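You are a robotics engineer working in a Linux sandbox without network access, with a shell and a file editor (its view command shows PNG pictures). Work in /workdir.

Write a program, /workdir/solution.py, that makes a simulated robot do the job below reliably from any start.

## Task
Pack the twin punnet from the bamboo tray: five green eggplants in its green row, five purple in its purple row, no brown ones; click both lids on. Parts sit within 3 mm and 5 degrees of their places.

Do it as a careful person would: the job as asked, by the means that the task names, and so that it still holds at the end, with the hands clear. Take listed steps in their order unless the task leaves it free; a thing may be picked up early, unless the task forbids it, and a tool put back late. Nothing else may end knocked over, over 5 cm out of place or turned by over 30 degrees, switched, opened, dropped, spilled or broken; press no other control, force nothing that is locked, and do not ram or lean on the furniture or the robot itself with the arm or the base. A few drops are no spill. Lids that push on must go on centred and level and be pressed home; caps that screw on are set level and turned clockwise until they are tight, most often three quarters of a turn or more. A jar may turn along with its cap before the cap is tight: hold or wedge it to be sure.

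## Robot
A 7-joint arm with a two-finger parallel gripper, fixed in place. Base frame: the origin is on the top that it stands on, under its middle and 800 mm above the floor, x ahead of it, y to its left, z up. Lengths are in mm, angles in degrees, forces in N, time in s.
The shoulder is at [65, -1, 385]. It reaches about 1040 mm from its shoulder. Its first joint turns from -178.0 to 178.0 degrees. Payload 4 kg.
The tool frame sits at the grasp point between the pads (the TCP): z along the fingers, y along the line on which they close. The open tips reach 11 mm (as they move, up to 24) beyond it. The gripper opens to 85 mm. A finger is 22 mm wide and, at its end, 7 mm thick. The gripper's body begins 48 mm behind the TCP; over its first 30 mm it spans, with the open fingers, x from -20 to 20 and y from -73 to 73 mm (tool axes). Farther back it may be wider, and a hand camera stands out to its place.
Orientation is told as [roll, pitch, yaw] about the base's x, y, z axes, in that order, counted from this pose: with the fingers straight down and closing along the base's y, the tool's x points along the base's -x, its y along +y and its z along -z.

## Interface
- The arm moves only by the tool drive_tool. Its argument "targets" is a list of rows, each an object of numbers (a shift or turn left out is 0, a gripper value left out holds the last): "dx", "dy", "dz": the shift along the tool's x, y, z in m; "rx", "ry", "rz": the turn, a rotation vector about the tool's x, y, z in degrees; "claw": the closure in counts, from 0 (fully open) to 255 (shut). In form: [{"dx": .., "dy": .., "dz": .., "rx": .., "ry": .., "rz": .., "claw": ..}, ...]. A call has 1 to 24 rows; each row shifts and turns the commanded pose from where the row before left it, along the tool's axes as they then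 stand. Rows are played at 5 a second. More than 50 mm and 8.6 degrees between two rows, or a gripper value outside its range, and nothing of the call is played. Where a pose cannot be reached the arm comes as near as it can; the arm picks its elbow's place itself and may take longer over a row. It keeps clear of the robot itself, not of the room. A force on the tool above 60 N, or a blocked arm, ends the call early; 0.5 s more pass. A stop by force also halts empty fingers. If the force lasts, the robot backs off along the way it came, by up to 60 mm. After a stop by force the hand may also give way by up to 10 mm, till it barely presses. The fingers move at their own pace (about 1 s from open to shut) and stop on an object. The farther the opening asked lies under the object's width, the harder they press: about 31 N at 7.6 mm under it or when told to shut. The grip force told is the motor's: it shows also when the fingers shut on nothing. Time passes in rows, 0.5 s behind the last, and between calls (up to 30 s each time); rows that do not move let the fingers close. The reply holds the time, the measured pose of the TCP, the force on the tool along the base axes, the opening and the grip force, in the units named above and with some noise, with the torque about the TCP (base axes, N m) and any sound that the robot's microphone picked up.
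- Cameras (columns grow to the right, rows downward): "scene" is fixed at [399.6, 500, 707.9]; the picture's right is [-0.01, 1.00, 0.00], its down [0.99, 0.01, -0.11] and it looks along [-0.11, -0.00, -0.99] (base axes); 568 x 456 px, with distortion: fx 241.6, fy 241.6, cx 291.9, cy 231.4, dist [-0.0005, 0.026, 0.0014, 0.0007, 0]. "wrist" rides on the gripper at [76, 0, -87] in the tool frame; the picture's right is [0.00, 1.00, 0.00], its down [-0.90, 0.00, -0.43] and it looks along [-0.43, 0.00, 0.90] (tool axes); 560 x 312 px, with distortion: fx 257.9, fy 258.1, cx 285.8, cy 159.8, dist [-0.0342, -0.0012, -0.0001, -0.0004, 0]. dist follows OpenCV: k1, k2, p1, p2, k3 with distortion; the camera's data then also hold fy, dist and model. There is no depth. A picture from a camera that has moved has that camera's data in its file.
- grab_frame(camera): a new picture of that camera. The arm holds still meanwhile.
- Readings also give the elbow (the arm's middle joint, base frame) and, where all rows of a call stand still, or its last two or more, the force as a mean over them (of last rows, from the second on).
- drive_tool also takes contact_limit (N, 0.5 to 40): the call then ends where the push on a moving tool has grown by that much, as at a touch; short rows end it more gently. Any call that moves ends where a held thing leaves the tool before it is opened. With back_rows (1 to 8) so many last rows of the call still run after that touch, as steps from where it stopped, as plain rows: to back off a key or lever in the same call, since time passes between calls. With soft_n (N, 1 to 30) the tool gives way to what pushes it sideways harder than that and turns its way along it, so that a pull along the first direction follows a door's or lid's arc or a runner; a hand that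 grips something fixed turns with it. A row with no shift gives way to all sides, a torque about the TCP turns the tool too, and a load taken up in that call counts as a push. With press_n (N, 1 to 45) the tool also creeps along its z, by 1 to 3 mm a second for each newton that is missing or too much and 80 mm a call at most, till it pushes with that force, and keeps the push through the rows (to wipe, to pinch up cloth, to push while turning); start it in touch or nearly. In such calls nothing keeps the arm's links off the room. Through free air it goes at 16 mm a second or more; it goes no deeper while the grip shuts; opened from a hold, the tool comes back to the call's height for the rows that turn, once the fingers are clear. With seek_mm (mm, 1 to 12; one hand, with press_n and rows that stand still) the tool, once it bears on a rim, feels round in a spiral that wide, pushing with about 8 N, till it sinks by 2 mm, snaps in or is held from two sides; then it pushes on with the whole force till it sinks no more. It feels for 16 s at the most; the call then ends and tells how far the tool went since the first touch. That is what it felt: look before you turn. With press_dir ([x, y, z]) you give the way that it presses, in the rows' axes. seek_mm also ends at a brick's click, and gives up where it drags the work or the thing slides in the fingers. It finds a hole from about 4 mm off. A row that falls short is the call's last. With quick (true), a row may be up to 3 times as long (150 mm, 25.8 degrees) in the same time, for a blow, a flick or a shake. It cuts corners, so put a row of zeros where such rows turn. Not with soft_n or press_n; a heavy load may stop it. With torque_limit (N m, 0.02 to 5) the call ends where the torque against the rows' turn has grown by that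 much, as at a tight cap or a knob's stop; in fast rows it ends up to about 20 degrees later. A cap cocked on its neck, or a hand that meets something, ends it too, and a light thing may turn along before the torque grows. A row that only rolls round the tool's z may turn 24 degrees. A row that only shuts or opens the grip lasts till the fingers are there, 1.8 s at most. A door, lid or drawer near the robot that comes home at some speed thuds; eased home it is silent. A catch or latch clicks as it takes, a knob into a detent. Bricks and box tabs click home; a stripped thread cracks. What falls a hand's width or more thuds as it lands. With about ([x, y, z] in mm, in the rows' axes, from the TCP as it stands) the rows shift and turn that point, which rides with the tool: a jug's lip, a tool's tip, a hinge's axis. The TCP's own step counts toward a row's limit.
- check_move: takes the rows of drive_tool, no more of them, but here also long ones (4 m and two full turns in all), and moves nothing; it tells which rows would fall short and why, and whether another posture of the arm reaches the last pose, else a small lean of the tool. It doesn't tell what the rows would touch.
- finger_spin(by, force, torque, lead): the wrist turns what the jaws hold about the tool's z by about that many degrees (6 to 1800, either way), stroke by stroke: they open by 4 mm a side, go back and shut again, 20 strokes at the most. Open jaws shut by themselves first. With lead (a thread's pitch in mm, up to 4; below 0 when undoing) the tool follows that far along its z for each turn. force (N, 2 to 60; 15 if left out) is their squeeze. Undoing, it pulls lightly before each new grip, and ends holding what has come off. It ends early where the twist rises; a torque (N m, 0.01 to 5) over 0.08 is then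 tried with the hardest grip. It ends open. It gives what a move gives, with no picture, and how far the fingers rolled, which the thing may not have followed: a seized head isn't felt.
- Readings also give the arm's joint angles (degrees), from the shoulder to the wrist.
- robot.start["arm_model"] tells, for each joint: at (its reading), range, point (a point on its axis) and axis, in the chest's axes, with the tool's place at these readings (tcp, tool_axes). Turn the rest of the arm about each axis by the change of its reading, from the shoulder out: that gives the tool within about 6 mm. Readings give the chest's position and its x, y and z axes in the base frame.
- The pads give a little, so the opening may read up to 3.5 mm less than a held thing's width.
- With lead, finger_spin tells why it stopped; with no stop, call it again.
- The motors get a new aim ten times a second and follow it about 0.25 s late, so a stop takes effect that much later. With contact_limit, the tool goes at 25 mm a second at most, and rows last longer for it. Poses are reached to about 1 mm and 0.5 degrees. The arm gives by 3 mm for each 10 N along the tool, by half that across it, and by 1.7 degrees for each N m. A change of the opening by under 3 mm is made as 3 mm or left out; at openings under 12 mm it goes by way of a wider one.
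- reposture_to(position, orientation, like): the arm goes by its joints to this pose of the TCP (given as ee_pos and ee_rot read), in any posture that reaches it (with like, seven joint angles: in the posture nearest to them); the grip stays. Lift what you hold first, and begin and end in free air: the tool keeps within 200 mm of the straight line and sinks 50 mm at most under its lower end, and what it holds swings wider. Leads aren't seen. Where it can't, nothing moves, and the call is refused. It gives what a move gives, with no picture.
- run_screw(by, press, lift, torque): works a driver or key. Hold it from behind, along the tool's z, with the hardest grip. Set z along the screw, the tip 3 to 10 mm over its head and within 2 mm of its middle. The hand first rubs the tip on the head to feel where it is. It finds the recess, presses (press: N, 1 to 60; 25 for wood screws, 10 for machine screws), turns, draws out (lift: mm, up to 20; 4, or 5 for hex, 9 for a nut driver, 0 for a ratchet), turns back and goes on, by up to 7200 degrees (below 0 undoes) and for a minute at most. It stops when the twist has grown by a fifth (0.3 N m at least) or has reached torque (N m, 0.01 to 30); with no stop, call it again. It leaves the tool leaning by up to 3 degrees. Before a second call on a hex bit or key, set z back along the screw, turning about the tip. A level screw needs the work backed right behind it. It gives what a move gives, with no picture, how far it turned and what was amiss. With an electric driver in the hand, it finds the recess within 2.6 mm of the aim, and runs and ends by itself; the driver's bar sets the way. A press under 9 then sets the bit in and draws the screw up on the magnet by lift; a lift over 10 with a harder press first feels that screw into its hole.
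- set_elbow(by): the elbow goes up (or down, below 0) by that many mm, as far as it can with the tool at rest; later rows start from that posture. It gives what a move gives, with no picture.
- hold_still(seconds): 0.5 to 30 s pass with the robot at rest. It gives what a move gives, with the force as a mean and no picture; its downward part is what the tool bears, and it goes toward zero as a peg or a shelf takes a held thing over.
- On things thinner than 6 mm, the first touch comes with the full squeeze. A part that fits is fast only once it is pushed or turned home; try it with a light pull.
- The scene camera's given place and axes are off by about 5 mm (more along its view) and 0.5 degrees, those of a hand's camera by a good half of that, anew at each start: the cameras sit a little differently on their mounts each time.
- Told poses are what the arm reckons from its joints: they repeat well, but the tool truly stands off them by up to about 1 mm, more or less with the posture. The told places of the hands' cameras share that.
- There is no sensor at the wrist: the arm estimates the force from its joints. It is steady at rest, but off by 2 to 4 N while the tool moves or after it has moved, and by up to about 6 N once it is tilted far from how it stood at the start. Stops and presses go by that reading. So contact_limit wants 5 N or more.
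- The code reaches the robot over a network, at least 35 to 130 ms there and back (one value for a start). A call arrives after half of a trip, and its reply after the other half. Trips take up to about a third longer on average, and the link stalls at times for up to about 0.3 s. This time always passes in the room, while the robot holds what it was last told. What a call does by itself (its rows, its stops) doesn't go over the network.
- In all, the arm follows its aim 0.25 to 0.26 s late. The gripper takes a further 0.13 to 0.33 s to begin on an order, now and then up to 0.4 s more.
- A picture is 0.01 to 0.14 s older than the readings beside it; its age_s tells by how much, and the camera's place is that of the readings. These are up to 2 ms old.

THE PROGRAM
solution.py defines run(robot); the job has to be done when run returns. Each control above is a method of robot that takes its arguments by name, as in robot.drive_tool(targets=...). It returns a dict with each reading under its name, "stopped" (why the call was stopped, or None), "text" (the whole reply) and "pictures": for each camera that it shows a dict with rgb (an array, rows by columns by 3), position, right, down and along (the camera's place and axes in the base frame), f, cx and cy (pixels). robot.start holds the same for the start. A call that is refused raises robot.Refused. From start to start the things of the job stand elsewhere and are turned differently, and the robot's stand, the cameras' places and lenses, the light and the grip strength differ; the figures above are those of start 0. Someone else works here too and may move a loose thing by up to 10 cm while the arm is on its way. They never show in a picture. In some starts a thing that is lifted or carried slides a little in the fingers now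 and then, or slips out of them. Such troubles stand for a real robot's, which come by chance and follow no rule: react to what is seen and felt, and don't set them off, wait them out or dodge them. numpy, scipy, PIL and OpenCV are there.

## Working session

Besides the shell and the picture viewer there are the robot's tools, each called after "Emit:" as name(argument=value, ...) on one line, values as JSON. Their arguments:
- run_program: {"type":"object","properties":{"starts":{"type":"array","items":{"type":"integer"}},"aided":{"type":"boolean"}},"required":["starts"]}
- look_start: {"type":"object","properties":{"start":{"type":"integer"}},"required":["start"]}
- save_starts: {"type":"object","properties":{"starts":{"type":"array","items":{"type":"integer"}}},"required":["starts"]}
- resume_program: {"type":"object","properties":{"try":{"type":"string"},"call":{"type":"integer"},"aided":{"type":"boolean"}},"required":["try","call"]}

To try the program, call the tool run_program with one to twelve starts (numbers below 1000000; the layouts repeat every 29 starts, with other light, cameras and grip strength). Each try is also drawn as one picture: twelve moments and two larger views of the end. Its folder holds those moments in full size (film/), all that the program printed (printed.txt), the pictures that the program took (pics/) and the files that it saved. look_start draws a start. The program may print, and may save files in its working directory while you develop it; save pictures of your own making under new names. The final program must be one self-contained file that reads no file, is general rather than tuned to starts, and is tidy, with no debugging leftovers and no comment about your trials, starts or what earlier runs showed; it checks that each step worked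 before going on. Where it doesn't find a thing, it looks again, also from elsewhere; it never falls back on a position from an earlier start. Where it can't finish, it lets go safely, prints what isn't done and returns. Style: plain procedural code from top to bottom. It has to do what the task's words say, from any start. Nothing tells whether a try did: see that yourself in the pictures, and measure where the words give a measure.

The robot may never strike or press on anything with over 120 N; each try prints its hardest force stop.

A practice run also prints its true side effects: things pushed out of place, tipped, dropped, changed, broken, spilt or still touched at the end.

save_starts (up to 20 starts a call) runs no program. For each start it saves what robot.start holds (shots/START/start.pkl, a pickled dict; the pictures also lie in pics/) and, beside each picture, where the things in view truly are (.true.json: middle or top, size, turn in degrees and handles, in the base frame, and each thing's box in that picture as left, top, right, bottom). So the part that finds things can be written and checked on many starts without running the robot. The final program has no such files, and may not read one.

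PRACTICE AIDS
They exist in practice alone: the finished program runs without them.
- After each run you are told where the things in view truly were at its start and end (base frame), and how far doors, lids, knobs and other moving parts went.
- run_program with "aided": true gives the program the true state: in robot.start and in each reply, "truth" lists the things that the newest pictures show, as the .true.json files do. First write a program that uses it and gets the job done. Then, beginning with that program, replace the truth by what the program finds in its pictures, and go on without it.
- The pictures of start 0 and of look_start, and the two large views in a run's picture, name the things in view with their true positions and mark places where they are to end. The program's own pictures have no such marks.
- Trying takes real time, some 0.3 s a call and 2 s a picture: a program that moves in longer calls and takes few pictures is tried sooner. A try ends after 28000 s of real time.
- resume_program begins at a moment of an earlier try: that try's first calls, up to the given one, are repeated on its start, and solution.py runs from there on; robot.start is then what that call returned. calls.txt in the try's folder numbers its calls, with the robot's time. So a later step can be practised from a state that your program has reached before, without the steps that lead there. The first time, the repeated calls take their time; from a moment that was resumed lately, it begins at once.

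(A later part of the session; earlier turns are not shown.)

```bash
cd /workdir; cat dev/p1.py
```

```text
"""Pack the twin punnet with five green and five purple eggplants and click both lids on.

Lengths are in mm, angles in degrees, forces in N. The table top is z = 0. In the punnet's
own frame x points across the rows, toward the green one, and y runs along them.
"""
from types import SimpleNamespace

import cv2
import numpy as np
from scipy.ndimage import gaussian_filter1d, map_coordinates
from scipy.optimize import least_squares, minimize
from scipy.spatial.transform import Rotation

UP = np.array([0.0, 0.0, 1.0])
CIRCLE = np.array([(np.cos(angle), np.sin(angle), 0.0) for angle in np.radians(np.arange(0, 360, 5))])
GREEN, PURPLE = 1, -1
COLOUR_NAME = {GREEN: "green", PURPLE: "purple"}

# The hand (in the tool's axes), the arm's reach and the plate that it stands on.
FINGERS_DOWN = np.diag([-1.0, 1.0, -1.0])
CAMERA_PLACE = np.array([76.2, 0.0, -86.2])
CAMERA_SLANT = 25.5
TIP_REACH = 22.7
FINGERTIPS = np.array([(x, y, TIP_REACH) for x in (-11, 11) for y in (-23.5, 23.5)])
WRIST_LENGTH = 309.5
SHOULDER = np.array([60.0, 0.0, 385.0])
WRIST_NEAREST, WRIST_FARTHEST = 250.0, 718.0
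OPEN = 85.0
ABOVE_THINGS = 100.0
STAND_PLATE = np.array([(-95.0, -145.0, 55.0), (115.0, 218.0, 92.0)])
HAND_HULL = np.array([(x * half_x, y * half_y, z) for x in (-1, 1) for y in (-1, 0, 1) for half_x, half_y, z in
                      ((11, 42, 20), (11, 44, 0), (14, 56, -15), (20, 66, -32), (20, 73, -48), (45, 73, -78))]
                     + [(100, y, -80) for y in (-45, 0, 45)], float)
OPEN_FINGERS_IN_PICTURE = (
    [(163, 192), (196, 192), (198, 240), (165, 312), (0, 312), (0, 285), (105, 258)],
    [(375, 192), (408, 192), (465, 258), (560, 285), (560, 312), (405, 312), (372, 240)])

# The punnet and the wooden frame that holds it.
FRAME_OUTER, FRAME_INNER, FRAME_TOP = (70.2, 123.8), (60.6, 114.8), 15.2
ROW_OFFSET, CELL_PITCH = 31.0, 42.5

# An eggplant: its radius, the height of its body's middle where it can stand, and how the hand holds it.
EGG_RADIUS = 16.4
EGG_ON_TABLE, EGG_ON_TRAY, EGG_IN_CELL, EGG_ON_PUNNET = 18.0, 23.0, 30.0, 36.0
EGG_OPENING, EGG_GRIP, EGG_IN_HAND = 48.0, 28.0, 21.0
TURN_IN_CELL = np.array([7.5, 26.0, 20.0])

# A lid, with the sticker in the middle of its top.
LID_WIDTH, LID_HEIGHT, LID_SEATED_TOP = 52.8, 41.0, 59.0
STICKER_RADIUS = 18.2
LID_OPENING, LID_TIGHT_OPENING, LID_TOUCH, LID_GRIP = 68.0, 56.0, 51.5, 48.0
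LID_GRIP_DEPTH = 10.0


# ---------------------------------------------------------------- geometry

def turn(axis, degrees):
    return Rotation.from_euler(axis, degrees, degrees=True).as_matrix()


def spin(vector):
    return Rotation.from_rotvec(vector, degrees=True).as_matrix()


def wrap(angle, period=360.0):
    return (angle + period / 2) % period - period / 2


def unit(vector):
    return vector / np.linalg.norm(vector, axis=-1, keepdims=True)


def at_height(point, z):
    return np.array([point[0], point[1], z], float)


def apart(a, b):
    return float(np.hypot(a[0] - b[0], a[1] - b[1]))


def tilt_of(axis):
    return np.degrees(np.arccos(np.clip(axis[2], -1, 1)))


def bearing(point):
    """The direction of a point as seen from the shoulder."""
    return np.degrees(np.arctan2(point[1] - SHOULDER[1], point[0] - SHOULDER[0]))


def placed(pose, points):
    """Points of a thing that stands at pose = (x, y, yaw), in the base frame."""
    return np.asarray(points, float) @ turn("z", pose[2]).T + at_height(pose, 0.0)


def relative(pose, points):
    """Points of the base frame, in the frame of a thing at pose = (x, y, yaw)."""
    return (np.asarray(points, float) - at_height(pose, 0.0)) @ turn("z", pose[2])


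def meeting_point(origins, rays):
    """Where rays come closest, and by how much they miss that point."""
    across = [np.eye(3) - np.outer(ray, ray) for ray in rays]
    point = np.linalg.solve(sum(across), sum(a @ origin for a, origin in zip(across, origins)))
    return point, max(np.linalg.norm(a @ (point - origin)) for a, origin in zip(across, origins))


def grid(xs, ys, z=0.0):
    x, y = np.meshgrid(xs, ys)
    return np.stack([x, y, np.full(x.shape, float(z))], -1)


# ---------------------------------------------------------------- cameras

def make_view(picture, mount=np.zeros(6), fingers_open=False):
    """A picture with its camera, corrected by the mount's shift and turn."""
    u, _, v = np.linalg.svd(np.array([picture["right"], picture["down"], picture["along"]]).T)
    rgb = np.asarray(picture["rgb"], np.float32)
    free = np.ones(rgb.shape[:2], np.uint8)
    if fingers_open:
        cv2.fillPoly(free, [np.array(outline) for outline in OPEN_FINGERS_IN_PICTURE], 0)
        free = cv2.erode(free, np.ones((21, 21), np.uint8))
    lens = np.array([[picture["f"], 0, picture["cx"]],
                     [0, picture.get("fy", picture["f"]), picture["cy"]], [0, 0, 1.0]])
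    r, g, b = shades = np.log(cv2.GaussianBlur(rgb, (0, 0), 0.8) + 14.0).transpose(2, 0, 1)
    tints = {GREEN: np.minimum(g - r, g - b), PURPLE: np.minimum(b - g, r - g + 0.15),
             "yellow": np.minimum(r, g) - b - 3 * np.maximum(np.abs(r - g - 0.05) - 0.08, 0)}
    view = SimpleNamespace(rgb=rgb, shades=shades, tints=tints, free=free.astype(np.float32), lens=lens,
                           dist=np.array(picture.get("dist", np.zeros(5)), float),
                           told_axes=u @ v, told_place=np.array(picture["position"], float))
    return remount(view, mount)


def remount(view, mount):
    view.axes = view.told_axes @ spin(mount[3:])
    view.place = view.told_place + view.told_axes @ mount[:3]
    return view


def project(view, points):
    """Pixels of points; what lies behind or far beside the camera comes out off the picture."""
    q = (points - view.place) @ view.axes
    depth = np.maximum(q[..., 2], 1e-3)
    x, y = np.clip(q[..., 0] / depth, -2, 2), np.clip(q[..., 1] / depth, -2, 2)
    k1, k2, p1, p2, k3 = view.dist
    r2 = x * x + y * y
    gain = np.maximum(1 + r2 * (k1 + r2 * (k2 + r2 * k3)), 0.7)
    bent = np.stack([x * gain + 2 * p1 * x * y + p2 * (r2 + 2 * x * x),
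                     y * gain + p1 * (r2 + 2 * y * y) + 2 * p2 * x * y], -1)
    return bent * view.lens.diagonal()[:2] + view.lens[:2, 2]


def ray_of(view, pixel):
    flat = cv2.undistortPoints(np.array([[pixel]], float), view.lens, view.dist).ravel()
    return unit(view.axes @ [flat[0], flat[1], 1.0])


def on_level(origin, ray, z):
    return origin + ray * (z - origin[2]) / min(ray[2], -1e-3)


def behind_stand(view, points):
    """Tells which of these points the stand's plate hides from the camera, or nearly so."""
    faces = np.array([(corner - points) / (view.place - points + 1e-9) for corner in STAND_PLATE + [[-4], [4]]])
    return np.maximum(faces.min(0).max(-1), 0) < faces.max(0).min(-1)


def in_sight(view, point):
    in_picture = np.all(np.abs(project(view, point) - view.lens[:2, 2]) < view.lens[:2, 2] - 35)
    return in_picture and not behind_stand(view, point)


def sample(image, pixels, outside=0.0):
    return map_coordinates(image, [pixels[..., 1], pixels[..., 0]], order=1, cval=outside)


def peak_offset(values, index):
    """Where between the samples the peak at index lies, row by row."""
    rows = np.arange(len(values))
    a, b, c = values[rows, index - 1], values[rows, index], values[rows, index + 1]
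    return np.clip(0.5 * (a - c) / np.minimum(a - 2 * b + c, -1e-9), -1, 1)


# ---------------------------------------------------------------- seeing the punnet

def spot_punnet(view, centre, radius, cell=5.0):
    """The punnet's rough pose from its green and purple floors, and how well they match."""
    green, purple = (np.clip((view.tints[c] - 0.08) / 0.2, 0, 1) for c in (GREEN, PURPLE))
    span = np.arange(-radius, radius + 1, cell)
    ground = grid(centre[0] + span, centre[1] + span, 19.0)
    pixels = project(view, ground)
    maps = [sample(image, pixels) for image in (green, purple)]
    patch = grid(*[np.arange(-140, 141, cell)] * 2)
    best_score, best = -1.0, None
    for yaw in range(0, 360, 6):
        local = relative((0, 0, yaw), patch)
        scores = []
        for colour, image in zip((GREEN, PURPLE), maps):
            across, along = np.abs(local[..., 0] - colour * ROW_OFFSET), np.abs(local[..., 1])
            bar = (across < 17) & (along < 102)
            rim = (across < 45) & (along < 130) & ~((across < 26) & (along < 110))
            scores.append(cv2.filter2D(image, -1, bar / bar.sum() - rim / rim.sum()))
        score = np.minimum(*scores)
        if score.max() > best_score:
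            best_score = float(score.max())
            best = np.r_[ground.reshape(-1, 3)[score.argmax(), :2], yaw]

    floor = grid(np.linspace(-21, 21, 15), np.linspace(-106, 106, 40), 19.0)

    def mismatch(pose):
        return -sum(sample(image, project(view, placed(pose, floor + [c * ROW_OFFSET, 0, 0]))).mean()
                    for c, image in ((GREEN, green), (PURPLE, purple)))

    simplex = np.vstack([best, best + 3 * np.eye(3)])
    pose = minimize(mismatch, best, method="Nelder-Mead",
                    options=dict(initial_simplex=simplex, xatol=0.1, fatol=1e-4)).x
    return pose, best_score


def frame_outline():
    """Points on the edges of the frame's top, their outward normals, and which are inner."""
    points, normals, inner = [], [], []
    for is_inner, (half_x, half_y) in enumerate((FRAME_OUTER, FRAME_INNER)):
        for side in (-1, 1):
            for y in np.linspace(6 - half_y, half_y - 6, 40):
                points.append((side * half_x, y, FRAME_TOP))
                normals.append((side, 0, 0))
            for x in np.linspace(6 - half_x, half_x - 6, 22):
                points.append((x, side * half_y, FRAME_TOP))
                normals.append((0, side, 0))
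        inner += [bool(is_inner)] * (len(points) - len(inner))
    return np.array(points), np.array(normals, float), np.array(inner)


def frame_edges(view, pose, reach):
    """The frame's edges within reach pixels of where pose puts them."""
    points, normals, inner = frame_outline()
    world = placed(pose, points)
    outward = normals @ turn("z", pose[2]).T
    pixels = project(view, world)
    along = unit(project(view, world + np.cross(outward, UP)) - pixels + 1e-9)
    across = np.stack([along[:, 1], -along[:, 0]], 1)
    across *= np.sign(((project(view, world + outward) - pixels) * across).sum(1))[:, None]
    steps = np.arange(-reach - 3, reach + 3.01, 0.25)
    lines = pixels[:, None] + steps[None, :, None] * across[:, None]

    def brightening(image):
        profile = sum(sample(image, lines + side * along[:, None]) for side in (-1.5, 0, 1.5)) / 3
        return 4 * gaussian_filter1d(profile, 3, axis=1, order=1)[:, 12:-12]

    red, blue = brightening(view.rgb[..., 0]), brightening(view.rgb[..., 2])
    slope = np.where(inner[:, None], red * (red > 1.15 * blue), blue * (blue > 1.15 * red))
    index = slope.argmax(1)
    inside = np.clip(index, 1, slope.shape[1] - 2)
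    shift = steps[12:-12][inside] + 0.25 * peak_offset(slope, inside)
    sight = view.place - world
    facing = (sight * outward).sum(1) / sight[:, 2]
    good = (index == inside) & (slope.max(1) > 6) & (sample(view.free, lines).min(1) > 0.99)
    good &= np.where(inner, facing > -0.25, facing < -0.03)
    return points[good], (pixels + shift[:, None] * across)[good], across[good]


def fit_frame(views, pose):
    """From views of several sides: the frame's pose, the camera's mount error and the edge points per view."""
    guess = np.r_[np.zeros(6), pose]
    for reach in (8, 8, 5, 3, 2, 2):
        edges = [frame_edges(remount(view, guess[:6]), guess[6:], reach) for view in views]

        def misses(x):
            out = [((project(remount(view, x[:6]), placed(x[6:], points)) - pixels) * across).sum(1)
                   for view, (points, pixels, across) in zip(views, edges)]
            return np.concatenate(out)

        def costs(x):
            scaled = misses(x) / max(0.4, reach / 6)
            return np.r_[np.sign(scaled) * np.sqrt(np.log1p(scaled ** 2)), x[:3] / 3, x[3:6] / 0.25]

        guess = least_squares(costs, guess).x
    support = np.mean([np.mean(np.abs(misses(guess)) < 0.7) * len(e[0]) for e in edges])
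    return guess[6:], guess[:6], support


def frame_shift(view, pose):
    """How far from pose this one view shows the frame; what it shows beside it is off by the same."""
    shift = np.zeros(3)
    for reach in (5, 2):
        points, pixels, across = frame_edges(view, pose + at_height(shift, 0), reach)

        def misses(x):
            return np.r_[((project(view, placed(pose, points) + x) - pixels) * across).sum(1), 0.7 * x]

        shift = least_squares(misses, shift, loss="cauchy", f_scale=0.5).x
    return at_height(shift, 0)


# ---------------------------------------------------------------- seeing eggplants

def outline_egg(view, middle, slack, colour=None):
    """Fit a ball's outline within slack mm of middle.

    With a colour, the outline is where that tint ends; without, it is any change of shade,
    as against a cell's floor. The calyx hides parts of it, so the fit is by vote.
    Returns the ray through the ball's middle and the share of the outline that shows.
    """
    if colour is None:
        images = view.shades
    else:
        images = [np.clip(view.tints[colour], -0.1 if colour == GREEN else -0.3, 0.35)]
    distance = np.linalg.norm(middle - view.place)
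    ahead = (middle - view.place) / distance
    right = unit(np.cross(view.axes[:, 1], ahead))
    plane = np.array([right, np.cross(ahead, right)])
    spokes = CIRCLE[:, :2]
    edge = max(0.8, 1.2 * distance / view.lens[0, 0])

    def step(flat, way):
        inner, outer = (project(view, middle + (flat + side * edge * way) @ plane) for side in (-1, 1))
        return np.nan_to_num([sample(image, inner, np.nan) - sample(image, outer, np.nan)
                              for image in images])

    def fall(flat):
        if colour is not None:
            return step(flat, spokes)[0]
        return (np.linalg.norm(step(flat, spokes), axis=0)
                - np.linalg.norm(step(flat, spokes[:, ::-1] * [1, -1]), axis=0))

    shifts = grid(*[np.arange(-slack, slack + 0.1, 0.75)] * 2)[..., :2].reshape(-1, 2)
    radii = EGG_RADIUS + np.array([-0.7, 0.0, 0.7])
    votes = [np.clip(fall(shifts[:, None] + radius * spokes), -0.05, 0.2).mean(1) for radius in radii]
    size, index = np.unravel_index(np.argmax(votes), (len(radii), len(shifts)))
    circle = np.r_[shifts[index], radii[size]]
    steps = np.arange(-2.5, 2.51, 0.25)
    for _ in range(2):
        falls = fall(circle[:2] + (circle[2] + steps)[:, None, None] * spokes).T
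        falls = gaussian_filter1d(falls, 1.5, axis=1, mode="nearest")
        index = falls.argmax(1)
        inside = np.clip(index, 1, len(steps) - 2)
        good = (index == inside) & (falls.max(1) > 0.08)
        if good.sum() < 8:
            return ahead, 0.0
        lengths = circle[2] + steps[inside] + 0.25 * peak_offset(falls, inside)
        rim = (circle[:2] + lengths[:, None] * spokes)[good]

        def misses(c):
            return np.r_[np.linalg.norm(rim - c[:2], axis=1) - c[2], 0.7 * (c[2] - EGG_RADIUS)]

        circle = least_squares(misses, circle, loss="cauchy", f_scale=0.6).x
    share = np.sum(np.abs(misses(circle)[:-1]) < 1.0) / len(spokes)
    return unit(middle + circle[:2] @ plane - view.place), share


def egg_axis(view, middle, colour):
    """The way an eggplant's stalk points, from the five-pointed calyx; and how well that matches.

    On a green one, a patch that is paler than the rest is the end opposite the calyx.
    """
    sight = unit(view.place - middle)
    flat = grid(*[np.arange(-70, 71, 3.0)] * 2).reshape(-1, 3)
    facing = Rotation.align_vectors([sight], [UP])[0].as_matrix()
    skin = (spin(flat[np.linalg.norm(flat, axis=1) < 68]) @ UP) @ facing.T
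    pixels = project(view, middle + EGG_RADIUS * skin)
    seen = sample(view.tints[colour], pixels)
    seen = np.clip(seen, *np.percentile(seen, (20, 65)))
    seen = unit(seen.mean() - seen)

    def misses(x):
        local = skin @ facing @ spin([x[0], x[1], 0])
        round_about = np.abs(wrap(np.degrees(np.arctan2(local[:, 1], local[:, 0])) - x[2], 72)) / 36
        edge = x[3] / (0.5 + 0.5 * round_about)
        star = np.tanh((edge - np.degrees(np.arccos(np.clip(local[:, 2], -1, 1)))) / 5)
        return np.r_[unit(star - star.mean() + 1e-9) - seen, (x[3] - 31) / 100]

    x, y, z = unit(np.maximum(seen, 0) @ skin) @ facing
    starts = [np.r_[np.degrees(np.arctan2([-y, x], z)), twist, 31] for twist in (0, 18, 36, 54)]
    fit = min((least_squares(misses, start, max_nfev=25) for start in starts), key=lambda fit: fit.cost)
    axis = facing @ spin([*fit.x[:2], 0]) @ UP
    light = sample(view.shades[1], pixels)[np.argsort(skin @ axis)]
    pale = colour == GREEN and np.median(light[-len(light) // 10:]) > np.median(light[:len(light) // 2])
    return -axis if pale else axis, 1 - fit.cost


def has_colour(view, middle, colour):
    """Tells whether the eggplant there is of this colour, however pale."""
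    return np.median(sample(view.tints[colour], project(view, middle + 13 * CIRCLE))) > -0.12


def lies_on_bamboo(view, middle):
    warmth = view.shades[0] - view.shades[2]
    return np.median(sample(warmth, project(view, at_height(middle, 5) + 24 * CIRCLE))) > 0.3


def spot_eggs(view, centre, radius, colour, least_share):
    """Rays through the eggplants of this colour within radius of centre, if enough of their outline shows."""
    span = np.arange(-radius, radius + 1, 2.0)
    ground = grid(centre[0] + span, centre[1] + span, EGG_ON_TRAY)
    reach = np.linalg.norm(grid(*[np.arange(-28, 29, 2.0)] * 2), axis=-1)
    body, rim = reach < EGG_RADIUS + 1, (reach > EGG_RADIUS + 4) & (reach < 28)
    image = sample(np.clip((view.tints[colour] - 0.04) / 0.15, 0, 1), project(view, ground))
    score = cv2.filter2D(image, -1, body / body.sum() - rim / rim.sum(), borderType=cv2.BORDER_CONSTANT)
    rays = []
    for _ in range(25):
        row, column = np.unravel_index(score.argmax(), score.shape)
        if score[row, column] < 0.1:
            break
        cv2.circle(score, (int(column), int(row)), 13, 0.0, -1)
        ray, share = outline_egg(view, ground[row, column], 6, colour)
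        if share > least_share:
            rays.append(ray)
    return rays


# ---------------------------------------------------------------- seeing lids

def sticker_ink(points, blur):
    """How dark the sticker's print is at these points of it: a ring and five dots."""
    def within(distance, radius):
        return 0.5 + 0.5 * np.tanh((radius - distance) / blur)

    x, y = np.abs(points[:, 0]), np.abs(points[:, 1])
    radius = np.hypot(x, y)
    dot = np.hypot(np.maximum(x, y) - 6.85, np.minimum(x, y))
    return within(dot, 3.0) + within(radius, 1.9) + within(radius, 13.85) - within(radius, 12.55)


def fit_sticker(views, middle, axes, moves, squash=1.0):
    """Fit the sticker's print in these views, starting from its middle and its lid's axes.

    moves lists what may change, in the lid's axes: 0 to 2 shifts, 3 to 5 turns.
    Returns the middle, the axes and how well the print matches, up to 1.
    """
    points = grid(*[np.arange(-16, 16.1, 0.5)] * 2).reshape(-1, 3)
    points = points[np.linalg.norm(points, axis=1) < 16]
    hidden = np.any([behind_stand(view, middle + points @ axes.T) for view in views], axis=0)
    if hidden.mean() < 0.7:
        points = points[~hidden]
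    pixel = np.mean([np.linalg.norm(middle - view.place) / view.lens[0, 0] for view in views])

    def moved(x):
        change = np.zeros(6)
        change[moves] = x
        return middle + axes @ change[:3], axes @ spin(change[3:])

    def misses(x, images, ink):
        centre, turned = moved(x)
        world = centre + points * [squash, 1, 1] @ turned.T
        seen = np.array([sample(image, project(view, world)) for view, image in zip(views, images)])
        return (unit(seen.mean(1, keepdims=True) - seen + 1e-9) - ink).ravel()

    x = np.zeros(len(moves))
    for extra in (1.6, 0.7, 0.25):
        images = [cv2.GaussianBlur(view.rgb[..., 0], (0, 0), max(extra / pixel, 0.4)) for view in views]
        ink = sticker_ink(points, 1.15 * np.hypot(extra, pixel))
        ink = unit(ink - ink.mean())
        fit = least_squares(lambda x: misses(x - 100, images, ink), x + 100, diff_step=5e-4, max_nfev=40)
        x = fit.x - 100
    return *moved(x), 1 - fit.cost / len(views)


def sticker_near(views, middle, axes, moves, squash=1.0):
    """Find a sticker within some cm of middle; gives its middle and its lid's axes, or None."""
    around = middle + grid(np.arange(-30, 31.0), np.arange(-45, 46.0)).reshape(-1, 3) @ axes.T
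    yellow = sample(views[0].tints["yellow"], project(views[0], around))
    if np.sum(yellow > 0.3) < 150:
        return None
    patch = around[yellow > 0.62 * yellow.max()].mean(0)
    fits = [fit_sticker(views, start, axes, moves, squash) for start in (middle, patch)]
    middle, axes, match = max(fits, key=lambda fit: fit[2])
    return (middle, axes) if match > 0.7 else None


def wall_evidence(view, middle, yaw):
    """How clearly the long edges of a lid show if it lies across yaw."""
    grey = np.log(view.rgb.sum(2) + 30)
    total = 0.0
    for side in (-1, 1):
        for z in (middle[2], middle[2] - LID_HEIGHT):
            strip = grid(side * LID_WIDTH / 2 + np.arange(-4, 4.1, 0.5), np.arange(-104, 105, 4.0), z)
            pixels = project(view, placed((middle[0], middle[1], yaw), strip))
            seen = sample(view.free, pixels).min(1) > 0.99
            if seen.sum() > 12:
                profile = sample(grey, pixels[seen])
                total += np.abs(np.median(profile[:, 4:] - profile[:, :-4], axis=0)).max()
    return total


def spot_stickers(view):
    """The lids' stickers in view, as (middle, yaw up to quarter turns)."""
    yellow = (view.tints["yellow"] > 0.52).astype(np.uint8)
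    count, _, stats, _ = cv2.connectedComponentsWithStats(
        cv2.morphologyEx(yellow, cv2.MORPH_CLOSE, np.ones((7, 7), np.uint8)))
    found = []
    for left, top, width, height, _ in stats[1:count]:
        middle = on_level(view.place, ray_of(view, (left + (width - 1) / 2, top + (height - 1) / 2)), LID_HEIGHT)
        size = max(width, height) * ((middle - view.place) @ view.axes[:, 2]) / view.lens[0, 0]
        if not 0.6 < size / (2 * STICKER_RADIUS) < 1.7:
            continue
        fits = [fit_sticker([view], middle, turn("z", yaw), [0, 1, 2, 5]) for yaw in (0, 30, 60)]
        middle, axes, match = max(fits, key=lambda fit: fit[2])
        if match > 0.55:
            found.append((middle, np.degrees(np.arctan2(axes[1, 0], axes[0, 0]))))
    return found
```

```bash
cd /workdir; cat dev/p2.py
```

```text
# ---------------------------------------------------------------- moving

def tool_axes(yaw, lean=0.0):
    """Fingers down at yaw; a lean swings them toward the camera's side and lifts the camera."""
    return turn("z", yaw) @ FINGERS_DOWN @ turn("y", lean)


def across_rows(arm, lean=0.0):
    """The hand's axes with the fingers closing across the punnet's rows."""
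    return tool_axes(arm.punnet[2] - 90, lean)


def turn_between(before, after):
    return Rotation.from_matrix(before.T @ after).as_rotvec(degrees=True)


def in_reach(place, axes):
    return WRIST_NEAREST < np.linalg.norm(place - WRIST_LENGTH * axes[:, 2] - SHOULDER) < WRIST_FARTHEST


def stand_clearance(place, axes):
    hull = place + HAND_HULL @ axes.T
    return np.linalg.norm(hull - np.clip(hull, *STAND_PLATE), axis=1).min()


def take_note(arm, reply):
    """Keep a reply's readings, count the lids heard to snap on or pop off, and note a cramped posture."""
    arm.place = np.array(reply["ee_pos"], float)
    arm.axes = turn("xyz", reply["ee_rot"]) @ FINGERS_DOWN
    arm.width, arm.grip, arm.stopped = reply["width"], reply["grip_force"], reply.get("stopped")
    arm.force = np.array(reply["ft_force"])  #DEV
    text = reply.get("text", "")
    heard = " ".join(line for line in text.splitlines() if line.startswith("heard"))
    arm.clicks += "snap" in heard or "click" in heard
    arm.pops += "pop" in heard
    arm.joints = np.array(reply["joint angles"]).round().astype(int)  #DEV
    if "out of reach" in text: log("!! reach", arm.joints, text[text.find("out of reach"):][:160].splitlines()[0])  #DEV
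    arm.cramped |= abs(reply["joint angles"][2]) > 90 or "out of reach" in text


def drive(arm, rows, **options):
    for first in range(0, len(rows), 24):
        take_note(arm, arm.robot.drive_tool(targets=rows[first:first + 24], **options))
        if arm.stopped:
            break


def claw_for(opening):
    return int(round(np.interp(opening, [0, 18, 32, 41.9, 52.4, 68.4, 85], [255, 200, 160, 130, 100, 50, 0])))


def set_fingers(arm, opening):
    drive(arm, [{"claw": claw_for(opening)}] * 2)


def yaw_and_tilt(place, axes):
    """Axes as a yaw, counted within the wrist's half turn to either side, and a tilt."""
    swing = Rotation.align_vectors([axes[:, 2]], [-UP])[0].as_matrix()
    level = swing.T @ axes
    yaw = np.degrees(np.arctan2(-level[1, 0], -level[0, 0]))
    untwisted = bearing(place) - 180
    return np.r_[untwisted + wrap(yaw - untwisted), turn_between(level, axes)]


def way_between(start, end, step):
    """Poses (place, axes) along a straight way, at most step mm and a row's turn apart."""
    first, last = yaw_and_tilt(*start), yaw_and_tilt(*end)
    count = int(np.ceil(max(np.linalg.norm(end[0] - start[0]) / step, np.linalg.norm(last - first) / 7.5, 1)))
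    return [(place, tool_axes(angles[0]) @ spin(angles[1:]))
            for place, angles in zip(np.linspace(start[0], end[0], count + 1), np.linspace(first, last, count + 1))]


def rows_to(arm, place, axes, step):
    """The rows that take the commanded pose to this one."""
    way = way_between((arm.aim, arm.aim_axes), (place, axes), step)
    return [dict(zip(("dx", "dy", "dz", "rx", "ry", "rz"),
                     np.r_[(there - here) @ before / 1000, turn_between(before, after)].tolist()))
            for (here, before), (there, after) in zip(way, way[1:])]


def move(arm, place, axes, step=40.0, opening=None, **options):
    """Go straight through free air; tells whether the tool arrived."""
    for _ in range(3):
        rows = rows_to(arm, place, axes, step) + [{}]
        if opening is not None:
            rows[0]["claw"] = claw_for(opening)
        drive(arm, rows, **options)
        miss, twist = arm.place - place, turn_between(axes, arm.axes)
        log("  move", place, miss, twist, arm.width, arm.force, arm.stopped, "J", arm.joints)  #DEV
        if not arm.stopped and np.linalg.norm(miss) < 1.5 and np.linalg.norm(twist) < 1.2:
            arm.aim, arm.aim_axes = place + 0.3 * miss, axes @ spin(0.25 * twist)
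            return True
        arm.aim, arm.aim_axes = arm.place, arm.axes
        if arm.stopped and "left the tool" not in arm.stopped:
            break
    return False


def rise(arm, z, step=20.0):
    return arm.place[2] > z - 1 or move(arm, at_height(arm.aim, z), arm.aim_axes, step)


def swing_to(arm, place, yaw):
    """Go by the joints to a high, upright pose, with the elbow up."""
    twist = wrap(yaw - bearing(place) + 180)
    take_note(arm, arm.robot.reposture_to(position=place.tolist(), orientation=[0.0, 0.0, float(wrap(yaw))],
                                          like=[float(bearing(place)), 35, 0, 95, 0, 50, float(twist)]))
    arm.aim, arm.aim_axes, arm.cramped = arm.place, arm.axes, False
    log("swing", arm.place, arm.joints)  #DEV


def travel(arm, place, axes, opening):
    """Take the empty hand to a pose above the things.

    It goes by way of the air over the punnet where the arm has to be straightened out first,
    or where the straight way is out of reach.
    """
    rise(arm, ABOVE_THINGS)
    way = way_between((arm.aim, arm.aim_axes), (place, axes), 20)
    if arm.cramped or not all(in_reach(*pose) for pose in way[1:]):
        over, yaw = at_height(arm.punnet, 230), yaw_and_tilt(place, axes)[0]
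        move(arm, over, tool_axes(yaw_and_tilt(*way[0])[0]))
        if arm.cramped:
            swing_to(arm, over, yaw)
        move(arm, over, tool_axes(yaw))
    return move(arm, place, axes, opening=opening)


def glide(arm, z, limit, step=4.0):
    """Go straight down or up to z, but no farther than a touch of limit N; tells whether it touched."""
    drive(arm, rows_to(arm, at_height(arm.aim, z), arm.aim_axes, step), contact_limit=limit)
    arm.aim = at_height(arm.aim, arm.place[2] if arm.stopped else z)
    log("  sink", z, arm.place, arm.width, arm.force, arm.clicks, (arm.stopped or "")[:60])  #DEV
    return bool(arm.stopped)


# ---------------------------------------------------------------- looking

def look(arm):
    picture = arm.robot.grab_frame(camera="wrist")["pictures"]["wrist"]
    picture = dict(picture, position=arm.place + arm.axes @ CAMERA_PLACE)
    keep(arm, picture)  #DEV
    return make_view(picture, arm.mount, fingers_open=arm.width > OPEN - 3)


def view_pose(target, yaw, lean, distance):
    """The pose that shows target just above the picture's middle, clear of the fingers."""
    axes = tool_axes(yaw, lean)
    sight = axes @ turn("y", 8 - CAMERA_SLANT) @ UP
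    return target - distance * sight - axes @ CAMERA_PLACE, axes


def look_at(arm, spot, side, lean, distance):
    """A view of a spot in the punnet's frame, or as near to it as the hand gets when turned by side."""
    for share in (1.0, 0.8, 0.6, 0.4):
        pose = view_pose(placed(arm.punnet, share * np.array(spot)), arm.punnet[2] + side, lean, distance)
        if in_reach(*pose):
            travel(arm, *pose, OPEN)
            break
    return look(arm)


def search_punnet(arm):
    """The punnet's rough pose: from the scene camera, else from a sweep with the hand's."""
    pose, score = spot_punnet(make_view(arm.robot.start["pictures"]["scene"]), SHOULDER, 850)
    if score > 0.6:
        yield pose
    for direction in (90, 45, 0, -45, -90):
        above = placed((*SHOULDER[:2], direction), (420, 0, 400))
        swing_to(arm, above, direction - 180)
        scene = make_view(arm.robot.grab_frame(camera="scene")["pictures"]["scene"])
        for view in (look(arm), scene):
            pose, score = spot_punnet(view, SHOULDER, 850)
            if score > 0.6:
                yield pose


def find_punnet(arm):
    """Measure the punnet from all round, and with it how the hand's camera sits."""
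    for rough in search_punnet(arm):
        swing_to(arm, view_pose(at_height(rough, 15), rough[2] - 270, 0, 360)[0], rough[2] - 270)
        set_fingers(arm, OPEN)
        views = [look(arm)]
        arm.punnet, score = spot_punnet(views[0], rough, 150, 3.0)
        if score < 0.5:
            continue
        for across, side, lean, distance in ((0, -270, 0, 230), (0, -180, 0, 330), (0, -180, 0, 210),
                                             (0, -90, 0, 230), (-170, -90, 25, 380), (0, -90, 25, 280),
                                             (200, -90, 25, 360)):
            views.append(look_at(arm, (across, 0, 15), side, lean, distance))
        for shift in ((0, 0, 0), (5, 0, 0), (-5, 0, 0), (0, 5, 0), (0, -5, 0)):
            punnet, mount, support = fit_frame(views, arm.punnet + shift)
            log("punnet", punnet, mount, support)  #DEV
            if support > 82:
                arm.punnet, arm.mount = punnet, mount
                return
    raise RuntimeError("the punnet was not found")


def over_punnet(arm, point):
    return bool(np.all(np.abs(relative(arm.punnet, point)[:2]) < FRAME_OUTER))


# ---------------------------------------------------------------- eggplants

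def cell_middle(arm, colour, index):
    return placed(arm.punnet, (colour * ROW_OFFSET, (index - 2) * CELL_PITCH, EGG_IN_CELL))


def survey_eggs(arm, colours):
    """The eggplants of these colours that are not in their row, as (colour, middle)."""
    for attempt, outlook in enumerate((((200, 0, 0), -90, 25, 360), ((0, 0, 0), -90, 25, 330),
                                       ((150, 0, 0), -180, 10, 420), ((100, 0, 0), -270, 15, 440),
                                       ((-100, 0, 0), -90, 25, 440), ((0, -150, 0), -90, 25, 460))):
        view = look_at(arm, *outlook)
        eggs = []
        for colour in colours:
            for ray in spot_eggs(view, placed(arm.punnet, (50, 0, 0)), 400, colour, 0.62 if attempt < 2 else 0.42):
                middle = on_level(view.place, ray, EGG_ON_PUNNET)
                if not over_punnet(arm, middle):
                    eggs.append((colour, on_level(view.place, ray, EGG_ON_TRAY)))
                elif abs(relative(arm.punnet, middle)[0] - colour * ROW_OFFSET) > 15:
                    eggs.append((colour, middle))
        log("survey", [(c, relative(arm.punnet, p)[:2].round().tolist()) for c, p in eggs])  #DEV
        if eggs:
            return eggs
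    raise RuntimeError("no more eggplants of the right colour were found")


def egg_hold(middle, axes):
    """Where the tool holds an eggplant by its equator, with the fingertips just below that."""
    place = middle - axes @ (np.clip(-28 * axes[2, 0], -6, 6), 0, EGG_IN_HAND)
    lowest = (place + FINGERTIPS @ axes.T)[:, 2].min()
    return place + max(0.0, middle[2] - 3.3 - lowest) * UP


def reaches_egg(middle, axes):
    poses = [(egg_hold(middle, axes) + height * UP, axes) for height in (0, 30, 60)]
    return all(in_reach(*pose) and stand_clearance(*pose) > 10 for pose in poses)


def egg_approach(middle, yaw):
    """The hand's yaw and lean for an eggplant: upright, or leaning as little as will reach."""
    options = [(yaw, 0)] + [(bearing(middle) - side, lean) for side in (180, 0) for lean in range(0, 31, 2)]
    return next((option for option in options if reaches_egg(middle, tool_axes(*option))), None)


def aim_at_egg(arm, middle, colour, axes):
    """Look at an eggplant from above and from just over the grasp; gives its middle, or None."""
    place = egg_hold(middle, axes)
    above = at_height(place - 50 * unit(at_height(axes[:, 0], 0)), ABOVE_THINGS + 2)
    views, rays = [], []
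    for hover in (above, place + 32 * UP):
        if not (move(arm, hover, axes) if views else travel(arm, hover, axes, EGG_OPENING)):
            return None
        views.append(look(arm))
        ray, share = outline_egg(views[-1], middle, 7, colour)
        if 0.25 < share < 0.6:
            ray, share = max((ray, share), outline_egg(views[-1], middle, 7), key=lambda fit: fit[1])
        log("aim", share, on_level(views[-1].place, ray, middle[2]))  #DEV
        if share < 0.5:
            return None
        rays.append(ray)
        middle = on_level(views[-1].place, ray, middle[2])
    point, gap = meeting_point([view.place for view in views], rays)
    level = EGG_ON_TRAY if lies_on_bamboo(views[0], middle) else EGG_ON_TABLE
    log("meet", point, gap, level)  #DEV
    if gap > 1.2 or abs(point[2] - middle[2]) > 15:
        return None
    if abs(point[2] - level) > 5:
        return point
    return np.mean([on_level(view.place, ray, level) for view, ray in zip(views, rays)], axis=0)


def holds_egg(arm):
    return 29.8 < arm.width < 46


def righting(stalk, axes):
    """Half of the turn, in the hand's axes, that stands an eggplant up as far as one grip can.

    The hand has little room to lean across a row, so a stalk that points across is also swung along it.
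    """
    if tilt_of(stalk) < 8:
        return np.zeros(3)
    halves = np.stack(np.meshgrid(*[np.linspace(-1, 1, 31)] * 3), -1).reshape(-1, 3) * TURN_IN_CELL
    after = spin(2 * halves) @ (stalk @ axes)
    return halves[np.linalg.norm(np.c_[after + UP, after[:, 1], halves / 500], axis=1).argmin()]


def carry_egg(arm, place, axes, far):
    """Take the held eggplant to just over this pose; tells whether it got there unhindered."""
    way = [(arm.aim + 10 * UP, arm.aim_axes)]
    if far:
        way = [(at_height(arm.aim, ABOVE_THINGS), arm.aim_axes), (at_height(place, ABOVE_THINGS), axes)]
    return (all(holds_egg(arm) and move(arm, *pose, step=25) for pose in way)
            and holds_egg(arm) and move(arm, place + 10 * UP, axes, step=25, contact_limit=15))


def shift_egg(arm, middle, taking, cell, giving):
    """Take an eggplant with the hand's axes at taking and set it into the cell with them at giving.

    If something is in the way, it is put back. Tells whether the fingers closed on one.
    """
    place, far = egg_hold(middle, taking), apart(middle, cell) > 12
    taken = False
    if move(arm, place + 30 * UP, taking, opening=EGG_OPENING) and not glide(arm, place[2], 9, step=5):
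        set_fingers(arm, EGG_GRIP)
        taken = holds_egg(arm)
        arm.shifts += 1
        log("gripped", middle, arm.place, arm.width, arm.grip)  #DEV
        look(arm)  #DEV
        goal = cell - giving @ ((middle - arm.place) @ arm.axes)
        if not carry_egg(arm, goal, giving, far):
            log("!! egg lost" if not holds_egg(arm) else "!! blocked") if taken else 0  #DEV
            goal = place
            carry_egg(arm, goal, taking, far)
        if holds_egg(arm):
            log("held")  #DEV
            look(arm)  #DEV
            glide(arm, goal[2] - 3, 6, step=3)
            glide(arm, arm.place[2], 20)
        set_fingers(arm, arm.width + 6)
        set_fingers(arm, EGG_OPENING - 2)
    rise(arm, 85, step=10)
    return taken


def look_into_cell(arm, cell):
    axes = across_rows(arm)
    travel(arm, at_height(cell - 60 * axes[:, 0], ABOVE_THINGS + 2), axes, EGG_OPENING)
    return look(arm)


def seat_egg(arm, cell, colour):
    """Tell whether an eggplant is in this cell, and set it straight if it is off centre or tipped.

    Where no calyx shows clearly, the fingers feel whether there is one, and then roll it till it shows.
< truncated lines 341-352 >
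...if share < 0.35 or not has_colour(view, middle, colour):
            return False
        if match < 0.66 and tilt_of(stalk) < 90:
            stalk = upright[:, 0]
        if np.linalg.norm(offset) < 2 and tilt_of(stalk) < 8:
            return True
        if looks == 1 and match < 0.75:
            if not shift_egg(arm, middle, upright, cell, upright):
                return False
        elif looks % 2:
            take_note(arm, arm.robot.hold_still(seconds=2))
        else:
            if tilt_of(stalk) < 8:
                goal = goal - 0.7 * unit(offset)
            half = righting(stalk, upright)
            shift_egg(arm, middle, upright @ spin(-half), goal, upright @ spin(half))
    arm.askew.add(tuple(cell))
    return True


def fetch_egg(arm, colour, middle, yaw, cell):
    """One go at bringing an eggplant to a cell; tells whether it was taken up."""
    approach = egg_approach(middle, yaw)
    if approach is None:
        return False
    taking, giving = tool_axes(*approach), across_rows(arm, approach[1])
    middle = aim_at_egg(arm, middle, colour, taking)
    return middle is not None and shift_egg(arm, middle, taking, cell, giving)


def check_row(arm, colour):
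    """Look into a row's cells, set straight what stands in them, and note which are empty."""
    arm.empty[colour] = [index for index in range(5) if not seat_egg(arm, cell_middle(arm, colour, index), colour)]
    log("row", colour, arm.empty[colour])  #DEV


def fill_rows(arm):
    """Bring eggplants to the empty cells, those nearest the punnet first, and check each one there."""
    eggs, failures = [], 0
    while any(arm.empty.values()):
        if failures > 11:
            raise RuntimeError("an eggplant could not be brought to its cell")
        eggs = [egg for egg in eggs if arm.empty[egg[0]]]
        eggs = eggs or survey_eggs(arm, [colour for colour, cells in arm.empty.items() if cells])
        colour, middle = eggs.pop(int(np.argmin([relative(arm.punnet, egg[1])[0] for egg in eggs])))
        cell = cell_middle(arm, colour, arm.empty[colour][0])
        log("== egg", colour, middle, "to", cell)  #DEV
        taken = fetch_egg(arm, colour, middle, arm.punnet[2] - 90 - 45 * (failures % 4), cell)
        if taken and seat_egg(arm, cell, colour):
            arm.empty[colour].pop(0)
            failures = 0
        else:
            log("!! egg failed")  #DEV
            eggs, failures = [], failures + 1
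            if taken:
                check_row(arm, colour)


def pack_rows(arm):
    """Fill the rows, then go over them again till nothing needs touching."""
    fill_rows(arm)
    for _ in range(3):
        shifts = arm.shifts
        check_row(arm, PURPLE)
        check_row(arm, GREEN)
        fill_rows(arm)
        if arm.shifts == shifts or arm.askew:
            return


# ---------------------------------------------------------------- lids

def seat_of(arm, colour):
    """Where the sticker of this row's lid is when that lid is home."""
    return placed(arm.punnet, (colour * ROW_OFFSET, 0, LID_SEATED_TOP))


def survey_lids(arm):
    """The next loose lid, as its sticker's middle and its axes: one on the punnet, else the outermost."""
    closed = [seat_of(arm, colour) for colour in COLOUR_NAME if colour not in arm.open_rows]
    for spot, side, lean, distance in (((-170, 0, 0), -90, 25, 380), ((-170, 0, 0), -180, 0, 400),
                                       ((-170, 0, 0), -270, 25, 380), ((-100, -120, 0), -90, 25, 460),
                                       ((100, 0, 0), -90, 25, 460)):
        view = look_at(arm, spot, side, lean, distance)
        stickers = [(middle, yaw) for middle, yaw in spot_stickers(view)
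                    if all(apart(middle, seat) > 12 for seat in closed)]
        log("stickers", [relative(arm.punnet, s[0]).round().tolist() for s in stickers])  #DEV
        if stickers:
            middle, yaw = max(stickers, key=lambda sticker: apart(sticker[0], SHOULDER))
            lowest = LID_SEATED_TOP if over_punnet(arm, middle) else LID_HEIGHT
            if middle[2] < lowest + 5:
                middle = on_level(view.place, unit(middle - view.place), lowest)
            yaw = max((yaw, yaw + 90), key=lambda across: wall_evidence(view, middle, across))
            return middle, turn("z", arm.punnet[2] + wrap(yaw - arm.punnet[2], 180))
    raise RuntimeError("no lid was found")


def lid_grasp(middle, axes, side, lean, shift):
    """The pose that takes a lid across, shift mm from its middle, with the fingertips on its walls."""
    tool = axes @ tool_axes(side, lean)
    return middle + axes @ (0, shift, -LID_GRIP_DEPTH) - 20 * tool[:, 2], tool


def plan_lid_grasp(middle, axes, parking, failed):
    """The plainest grasp that is in reach, clear of the stand and has not failed, as (side, lean, shift)."""
    def awkwardness(option):
        side, lean, shift = option
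        twist = wrap(np.degrees(np.arctan2(axes[1, 0], axes[0, 0])) + side - bearing(middle) + 180)
        failures = sum(grasp == option and apart(where, middle) < 10 for where, grasp in failed)
        return lean + abs(shift) / 2 + 8 * (side != -90) + max(0, abs(twist) - 125) + 15 * failures

    options = [(side, lean, shift) for side in (-90, -270) for lean in range(0, 51, 5)
               for shift in range(-96, 97, 24) if middle[2] < LID_HEIGHT + 5 or lean == shift == 0]
    for option in sorted(options, key=awkwardness):
        place, tool = lid_grasp(middle, axes, *option)
        way = way_between((place + 110 * UP, tool), (place, tool), 20)
        if option[1:] != (0, 0):
            way += way_between((place, tool), lid_grasp(*parking, *option), 20)
        if all(in_reach(*pose) and stand_clearance(*pose) > 12 for pose in way):
            return option
    raise RuntimeError("a lid lies out of reach")


def measure_lid(arm, middle, axes):
    """A lid's exact pose, seen from over its grasp and, unless it lies flat on the table, from above."""
    views = [look(arm)]
    if not in_sight(views[0], middle):
        return middle, axes
    lid = sticker_near(views, middle, axes, [0, 1, 2, 3, 4, 5])
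    if lid is None:
        return None
    log("lid rough", lid[0] - middle, turn_between(axes, lid[1]))  #DEV
    if lid[0][2] < LID_HEIGHT + 4 and tilt_of(lid[1][:, 2]) < 7:
        on_table = on_level(views[0].place, unit(lid[0] - views[0].place), LID_HEIGHT)
        return sticker_near(views, on_table, axes, [0, 1, 5])
    move(arm, arm.place + 25 * UP - 60 * arm.axes[:, 0], arm.axes)
    return sticker_near(views + [look(arm)], *lid, [0, 1, 2, 3, 4, 5])


def grip_lid(arm):
    """Close softly on the springy lid; tells whether the grip has come to rest on it."""
    drive(arm, [{"claw": claw_for(LID_TOUCH)}, {}, {}, {}])
    set_fingers(arm, LID_GRIP)
    widths = [arm.width]
    for _ in range(10):
        drive(arm, [{}])
        widths.append(arm.width)
        if len(widths) > 2 and np.ptp(widths[-3:]) < 0.5 and arm.grip > 1.2:
            log("lid gripped", arm.place, widths, arm.grip)  #DEV
            return True
    log("!! lid grip", widths, arm.grip)  #DEV
    return False


def take_lid(arm, middle, axes, grasp, opening):
    """Measure the lid and grip it; gives its pose, or None if that failed."""
    place, tool = lid_grasp(middle, axes, *grasp)
    if not (travel(arm, place + 110 * UP, tool, opening) and move(arm, place + 45 * UP, tool, step=25)):
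        return None
    lid = measure_lid(arm, middle, axes)
    if lid is None or tilt_of(lid[1][:, 2]) > 40:
        return None
    log("lid seen", lid[0] - middle, turn_between(axes, lid[1]))  #DEV
    place, tool = lid_grasp(*lid, *grasp)
    if not move(arm, place + 25 * UP, tool, step=15):
        return None
    if glide(arm, place[2], 9, step=3):
        if arm.place[2] > place[2] + LID_GRIP_DEPTH - 3:
            return None
        glide(arm, arm.place[2] + 0.5, 20)
    if not grip_lid(arm):
        return None
    view = look(arm)
    if in_sight(view, lid[0]) and sticker_near([view], *lid, [0, 1, 5], arm.width / LID_WIDTH) is None:
        return None
    return lid


def park_lid(arm, parking, grasp):
    """Slide the gripped lid just over the table to where the hand can take it upright."""
    place, tool = lid_grasp(*parking, *grasp)
    rise(arm, arm.place[2] + 4)
    move(arm, place + 4 * UP, tool, step=5, contact_limit=8)
    glide(arm, place[2], 8)


def let_go_of_lid(arm, opening):
    set_fingers(arm, opening)
    rise(arm, 125, step=8)


def level_lid(view, middle, axes, squash=1.0):
    """A lid near this pose; a pitch too slight to be told from one view is taken as none."""
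    lid = sticker_near([view], middle, axes, [0, 1, 2, 3, 5], squash)
    if lid and abs(turn_between(axes, lid[1])[0]) < 1.8:
        lid = sticker_near([view], middle, axes, [0, 1, 2, 5], squash)
    return lid


def carry_lid(arm, middle, axes, seat):
    """Carry the gripped lid over its row, centre and level it there, and lower it onto the collar."""
    between_pads = np.array([1.0, 0.0, 1.0])
    in_hand, turned = (middle - arm.place) @ arm.axes * between_pads, arm.axes.T @ axes
    level = turn("z", arm.punnet[2])
    on_row = np.linalg.norm(middle - seat) < 14 and np.linalg.norm(turn_between(level, axes)) < 5
    rise(arm, arm.place[2] + 10 if on_row else max(122, arm.place[2] + 50), step=18)
    for height in (16,) if on_row else (50, 22):
        for _ in range(3):
            tool = level @ turned.T
            move(arm, seat + height * UP - tool @ in_hand, tool, step=30)
            expected = arm.place + arm.axes @ in_hand, arm.axes @ turned
            lid = level_lid(look(arm), *expected, arm.width / LID_WIDTH)
            if lid is None or np.linalg.norm(lid[0] - expected[0]) > 12:
                log("!! lid lost")  #DEV
                return
            log("lid held", height, (lid[0] - seat) @ level, turn_between(level, lid[1]), arm.width, arm.grip)  #DEV
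            seen = (lid[0] - arm.place) @ arm.axes * between_pads
            if np.linalg.norm(seen - in_hand) < 1.5 and np.abs(turn_between(expected[1], lid[1])).max() < 1.5:
                break
            in_hand, turned = seen, arm.axes.T @ lid[1]
    glide(arm, max((seat - tool @ in_hand)[2] + 2, seat[2] + 16), 7, step=2)
    look(arm)  #DEV
    glide(arm, arm.place[2], 20)


def lid_on_row(arm, seat, height=75):
    """Tells whether a lid sits centred and level on this row; it cannot lie lower than its seat."""
    level = turn("z", arm.punnet[2])
    travel(arm, seat + height * UP, across_rows(arm), LID_OPENING)
    view = look(arm)
    lid = level_lid(view, seat, level)
    log("lid on row", lid and ((lid[0] - seat) @ level, turn_between(level, lid[1])))  #DEV
    if lid is None or lid[0][2] < seat[2] - 8:
        return False
    middle = on_level(view.place, unit(lid[0] - view.place), max(lid[0][2], seat[2]))
    return np.linalg.norm(middle - seat) < 4 and np.linalg.norm(turn_between(level, lid[1])) < 3


def press_lid(arm, seat):
    """Press on the lid's top with the fingertips; tells whether it clicked or was home already."""
    clicks = arm.clicks
    for limit in (20, 27):
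        move(arm, seat + (TIP_REACH + 10) * UP, across_rows(arm), step=20, opening=20)
        touched = glide(arm, seat[2] + TIP_REACH - 14, limit, step=2)
        proud = arm.place[2] - TIP_REACH - seat[2]
        if arm.clicks > clicks or proud > 4.5:
            break
    rise(arm, ABOVE_THINGS)
    return arm.clicks > clicks or (touched and abs(proud) < 3)


def nudge_lid(arm, middle, seat):
    """Drag a lid that lies askew on its row toward its seat, with the fingertips on its top."""
    move(arm, at_height(middle, ABOVE_THINGS + 5), across_rows(arm), opening=20)
    if glide(arm, seat[2] + TIP_REACH, 7, step=2):
        beyond = at_height(seat + 6 * unit(at_height(seat - middle, 0)), arm.aim[2])
        drive(arm, [{}] + rows_to(arm, beyond, arm.aim_axes, 1.2) + [{}], press_n=6)
        log("nudged", arm.place, arm.force, arm.stopped)  #DEV
        arm.aim, arm.aim_axes = arm.place, arm.axes
    rise(arm, 125, step=8)


def close_row(arm, colour):
    """Bring a lid onto this row, press it home and see that it sits right."""
    seat = seat_of(arm, colour)
    parking = placed(arm.punnet, (-106, -30, LID_HEIGHT)), turn("z", arm.punnet[2])
    failed = []
    for _ in range(13):
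        if lid_on_row(arm, seat) and press_lid(arm, seat) and (lid_on_row(arm, seat) or lid_on_row(arm, seat, 55)):
            return
        middle, axes = survey_lids(arm)
        grasp = plan_lid_grasp(middle, axes, parking, failed)
        opening = LID_TIGHT_OPENING if over_punnet(arm, middle) or len(failed) % 3 == 2 else LID_OPENING
        log("== lid", colour, middle, grasp)  #DEV
        lid = take_lid(arm, middle, axes, grasp, opening)
        if lid is None:
            failed.append((middle, grasp))
            let_go_of_lid(arm, opening)
            if apart(middle, seat) < 20:
                nudge_lid(arm, middle, seat)
        elif grasp[1:] != (0, 0):
            failed = []
            park_lid(arm, parking, grasp)
            let_go_of_lid(arm, opening)
        else:
            carry_lid(arm, *lid, seat)
            let_go_of_lid(arm, LID_TIGHT_OPENING)
    raise RuntimeError("a lid could not be put on")


def close_rows(arm):
    """Close one row after the other; if a lid is heard to pop off meanwhile, see to the other row again."""
    for colour in (GREEN, PURPLE, GREEN, PURPLE):
        if colour in arm.open_rows:
            pops = arm.pops
            close_row(arm, colour)
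            arm.open_rows.remove(colour)
            if arm.pops > pops:
                arm.open_rows.add(-colour)


# ---------------------------------------------------------------- the job

def run(robot):
    # arm holds the last readings, the commanded pose (aim) and what is known of the job.
    arm = SimpleNamespace(robot=robot, mount=np.zeros(6), punnet=None, clicks=0, pops=0, cramped=False,
                          empty={GREEN: list(range(5)), PURPLE: list(range(5))}, askew=set(), shifts=0,
                          open_rows={GREEN, PURPLE})
    take_note(arm, robot.start)
    arm.aim, arm.aim_axes = arm.place, arm.axes
    try:
        find_punnet(arm)
        pack_rows(arm)
        close_rows(arm)
    except (RuntimeError, ValueError, robot.Refused) as trouble:
        print("Stopped:", trouble)
        if arm.grip > 1.5:
            glide(arm, 35, 7)
            set_fingers(arm, arm.width + 8)
    rise(arm, 200)
    look(arm)  #DEV
    for colour, name in COLOUR_NAME.items():
        if arm.empty[colour]:
            print(f"Not done: the {name} row lacks {len(arm.empty[colour])} of its eggplants.")
        if colour in arm.open_rows:
            print(f"Not done: the {name} row's lid is not clicked on.")
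    if arm.askew:
        print(f"Not done: {len(arm.askew)} of the eggplants could not be set straight in their cells.")
```

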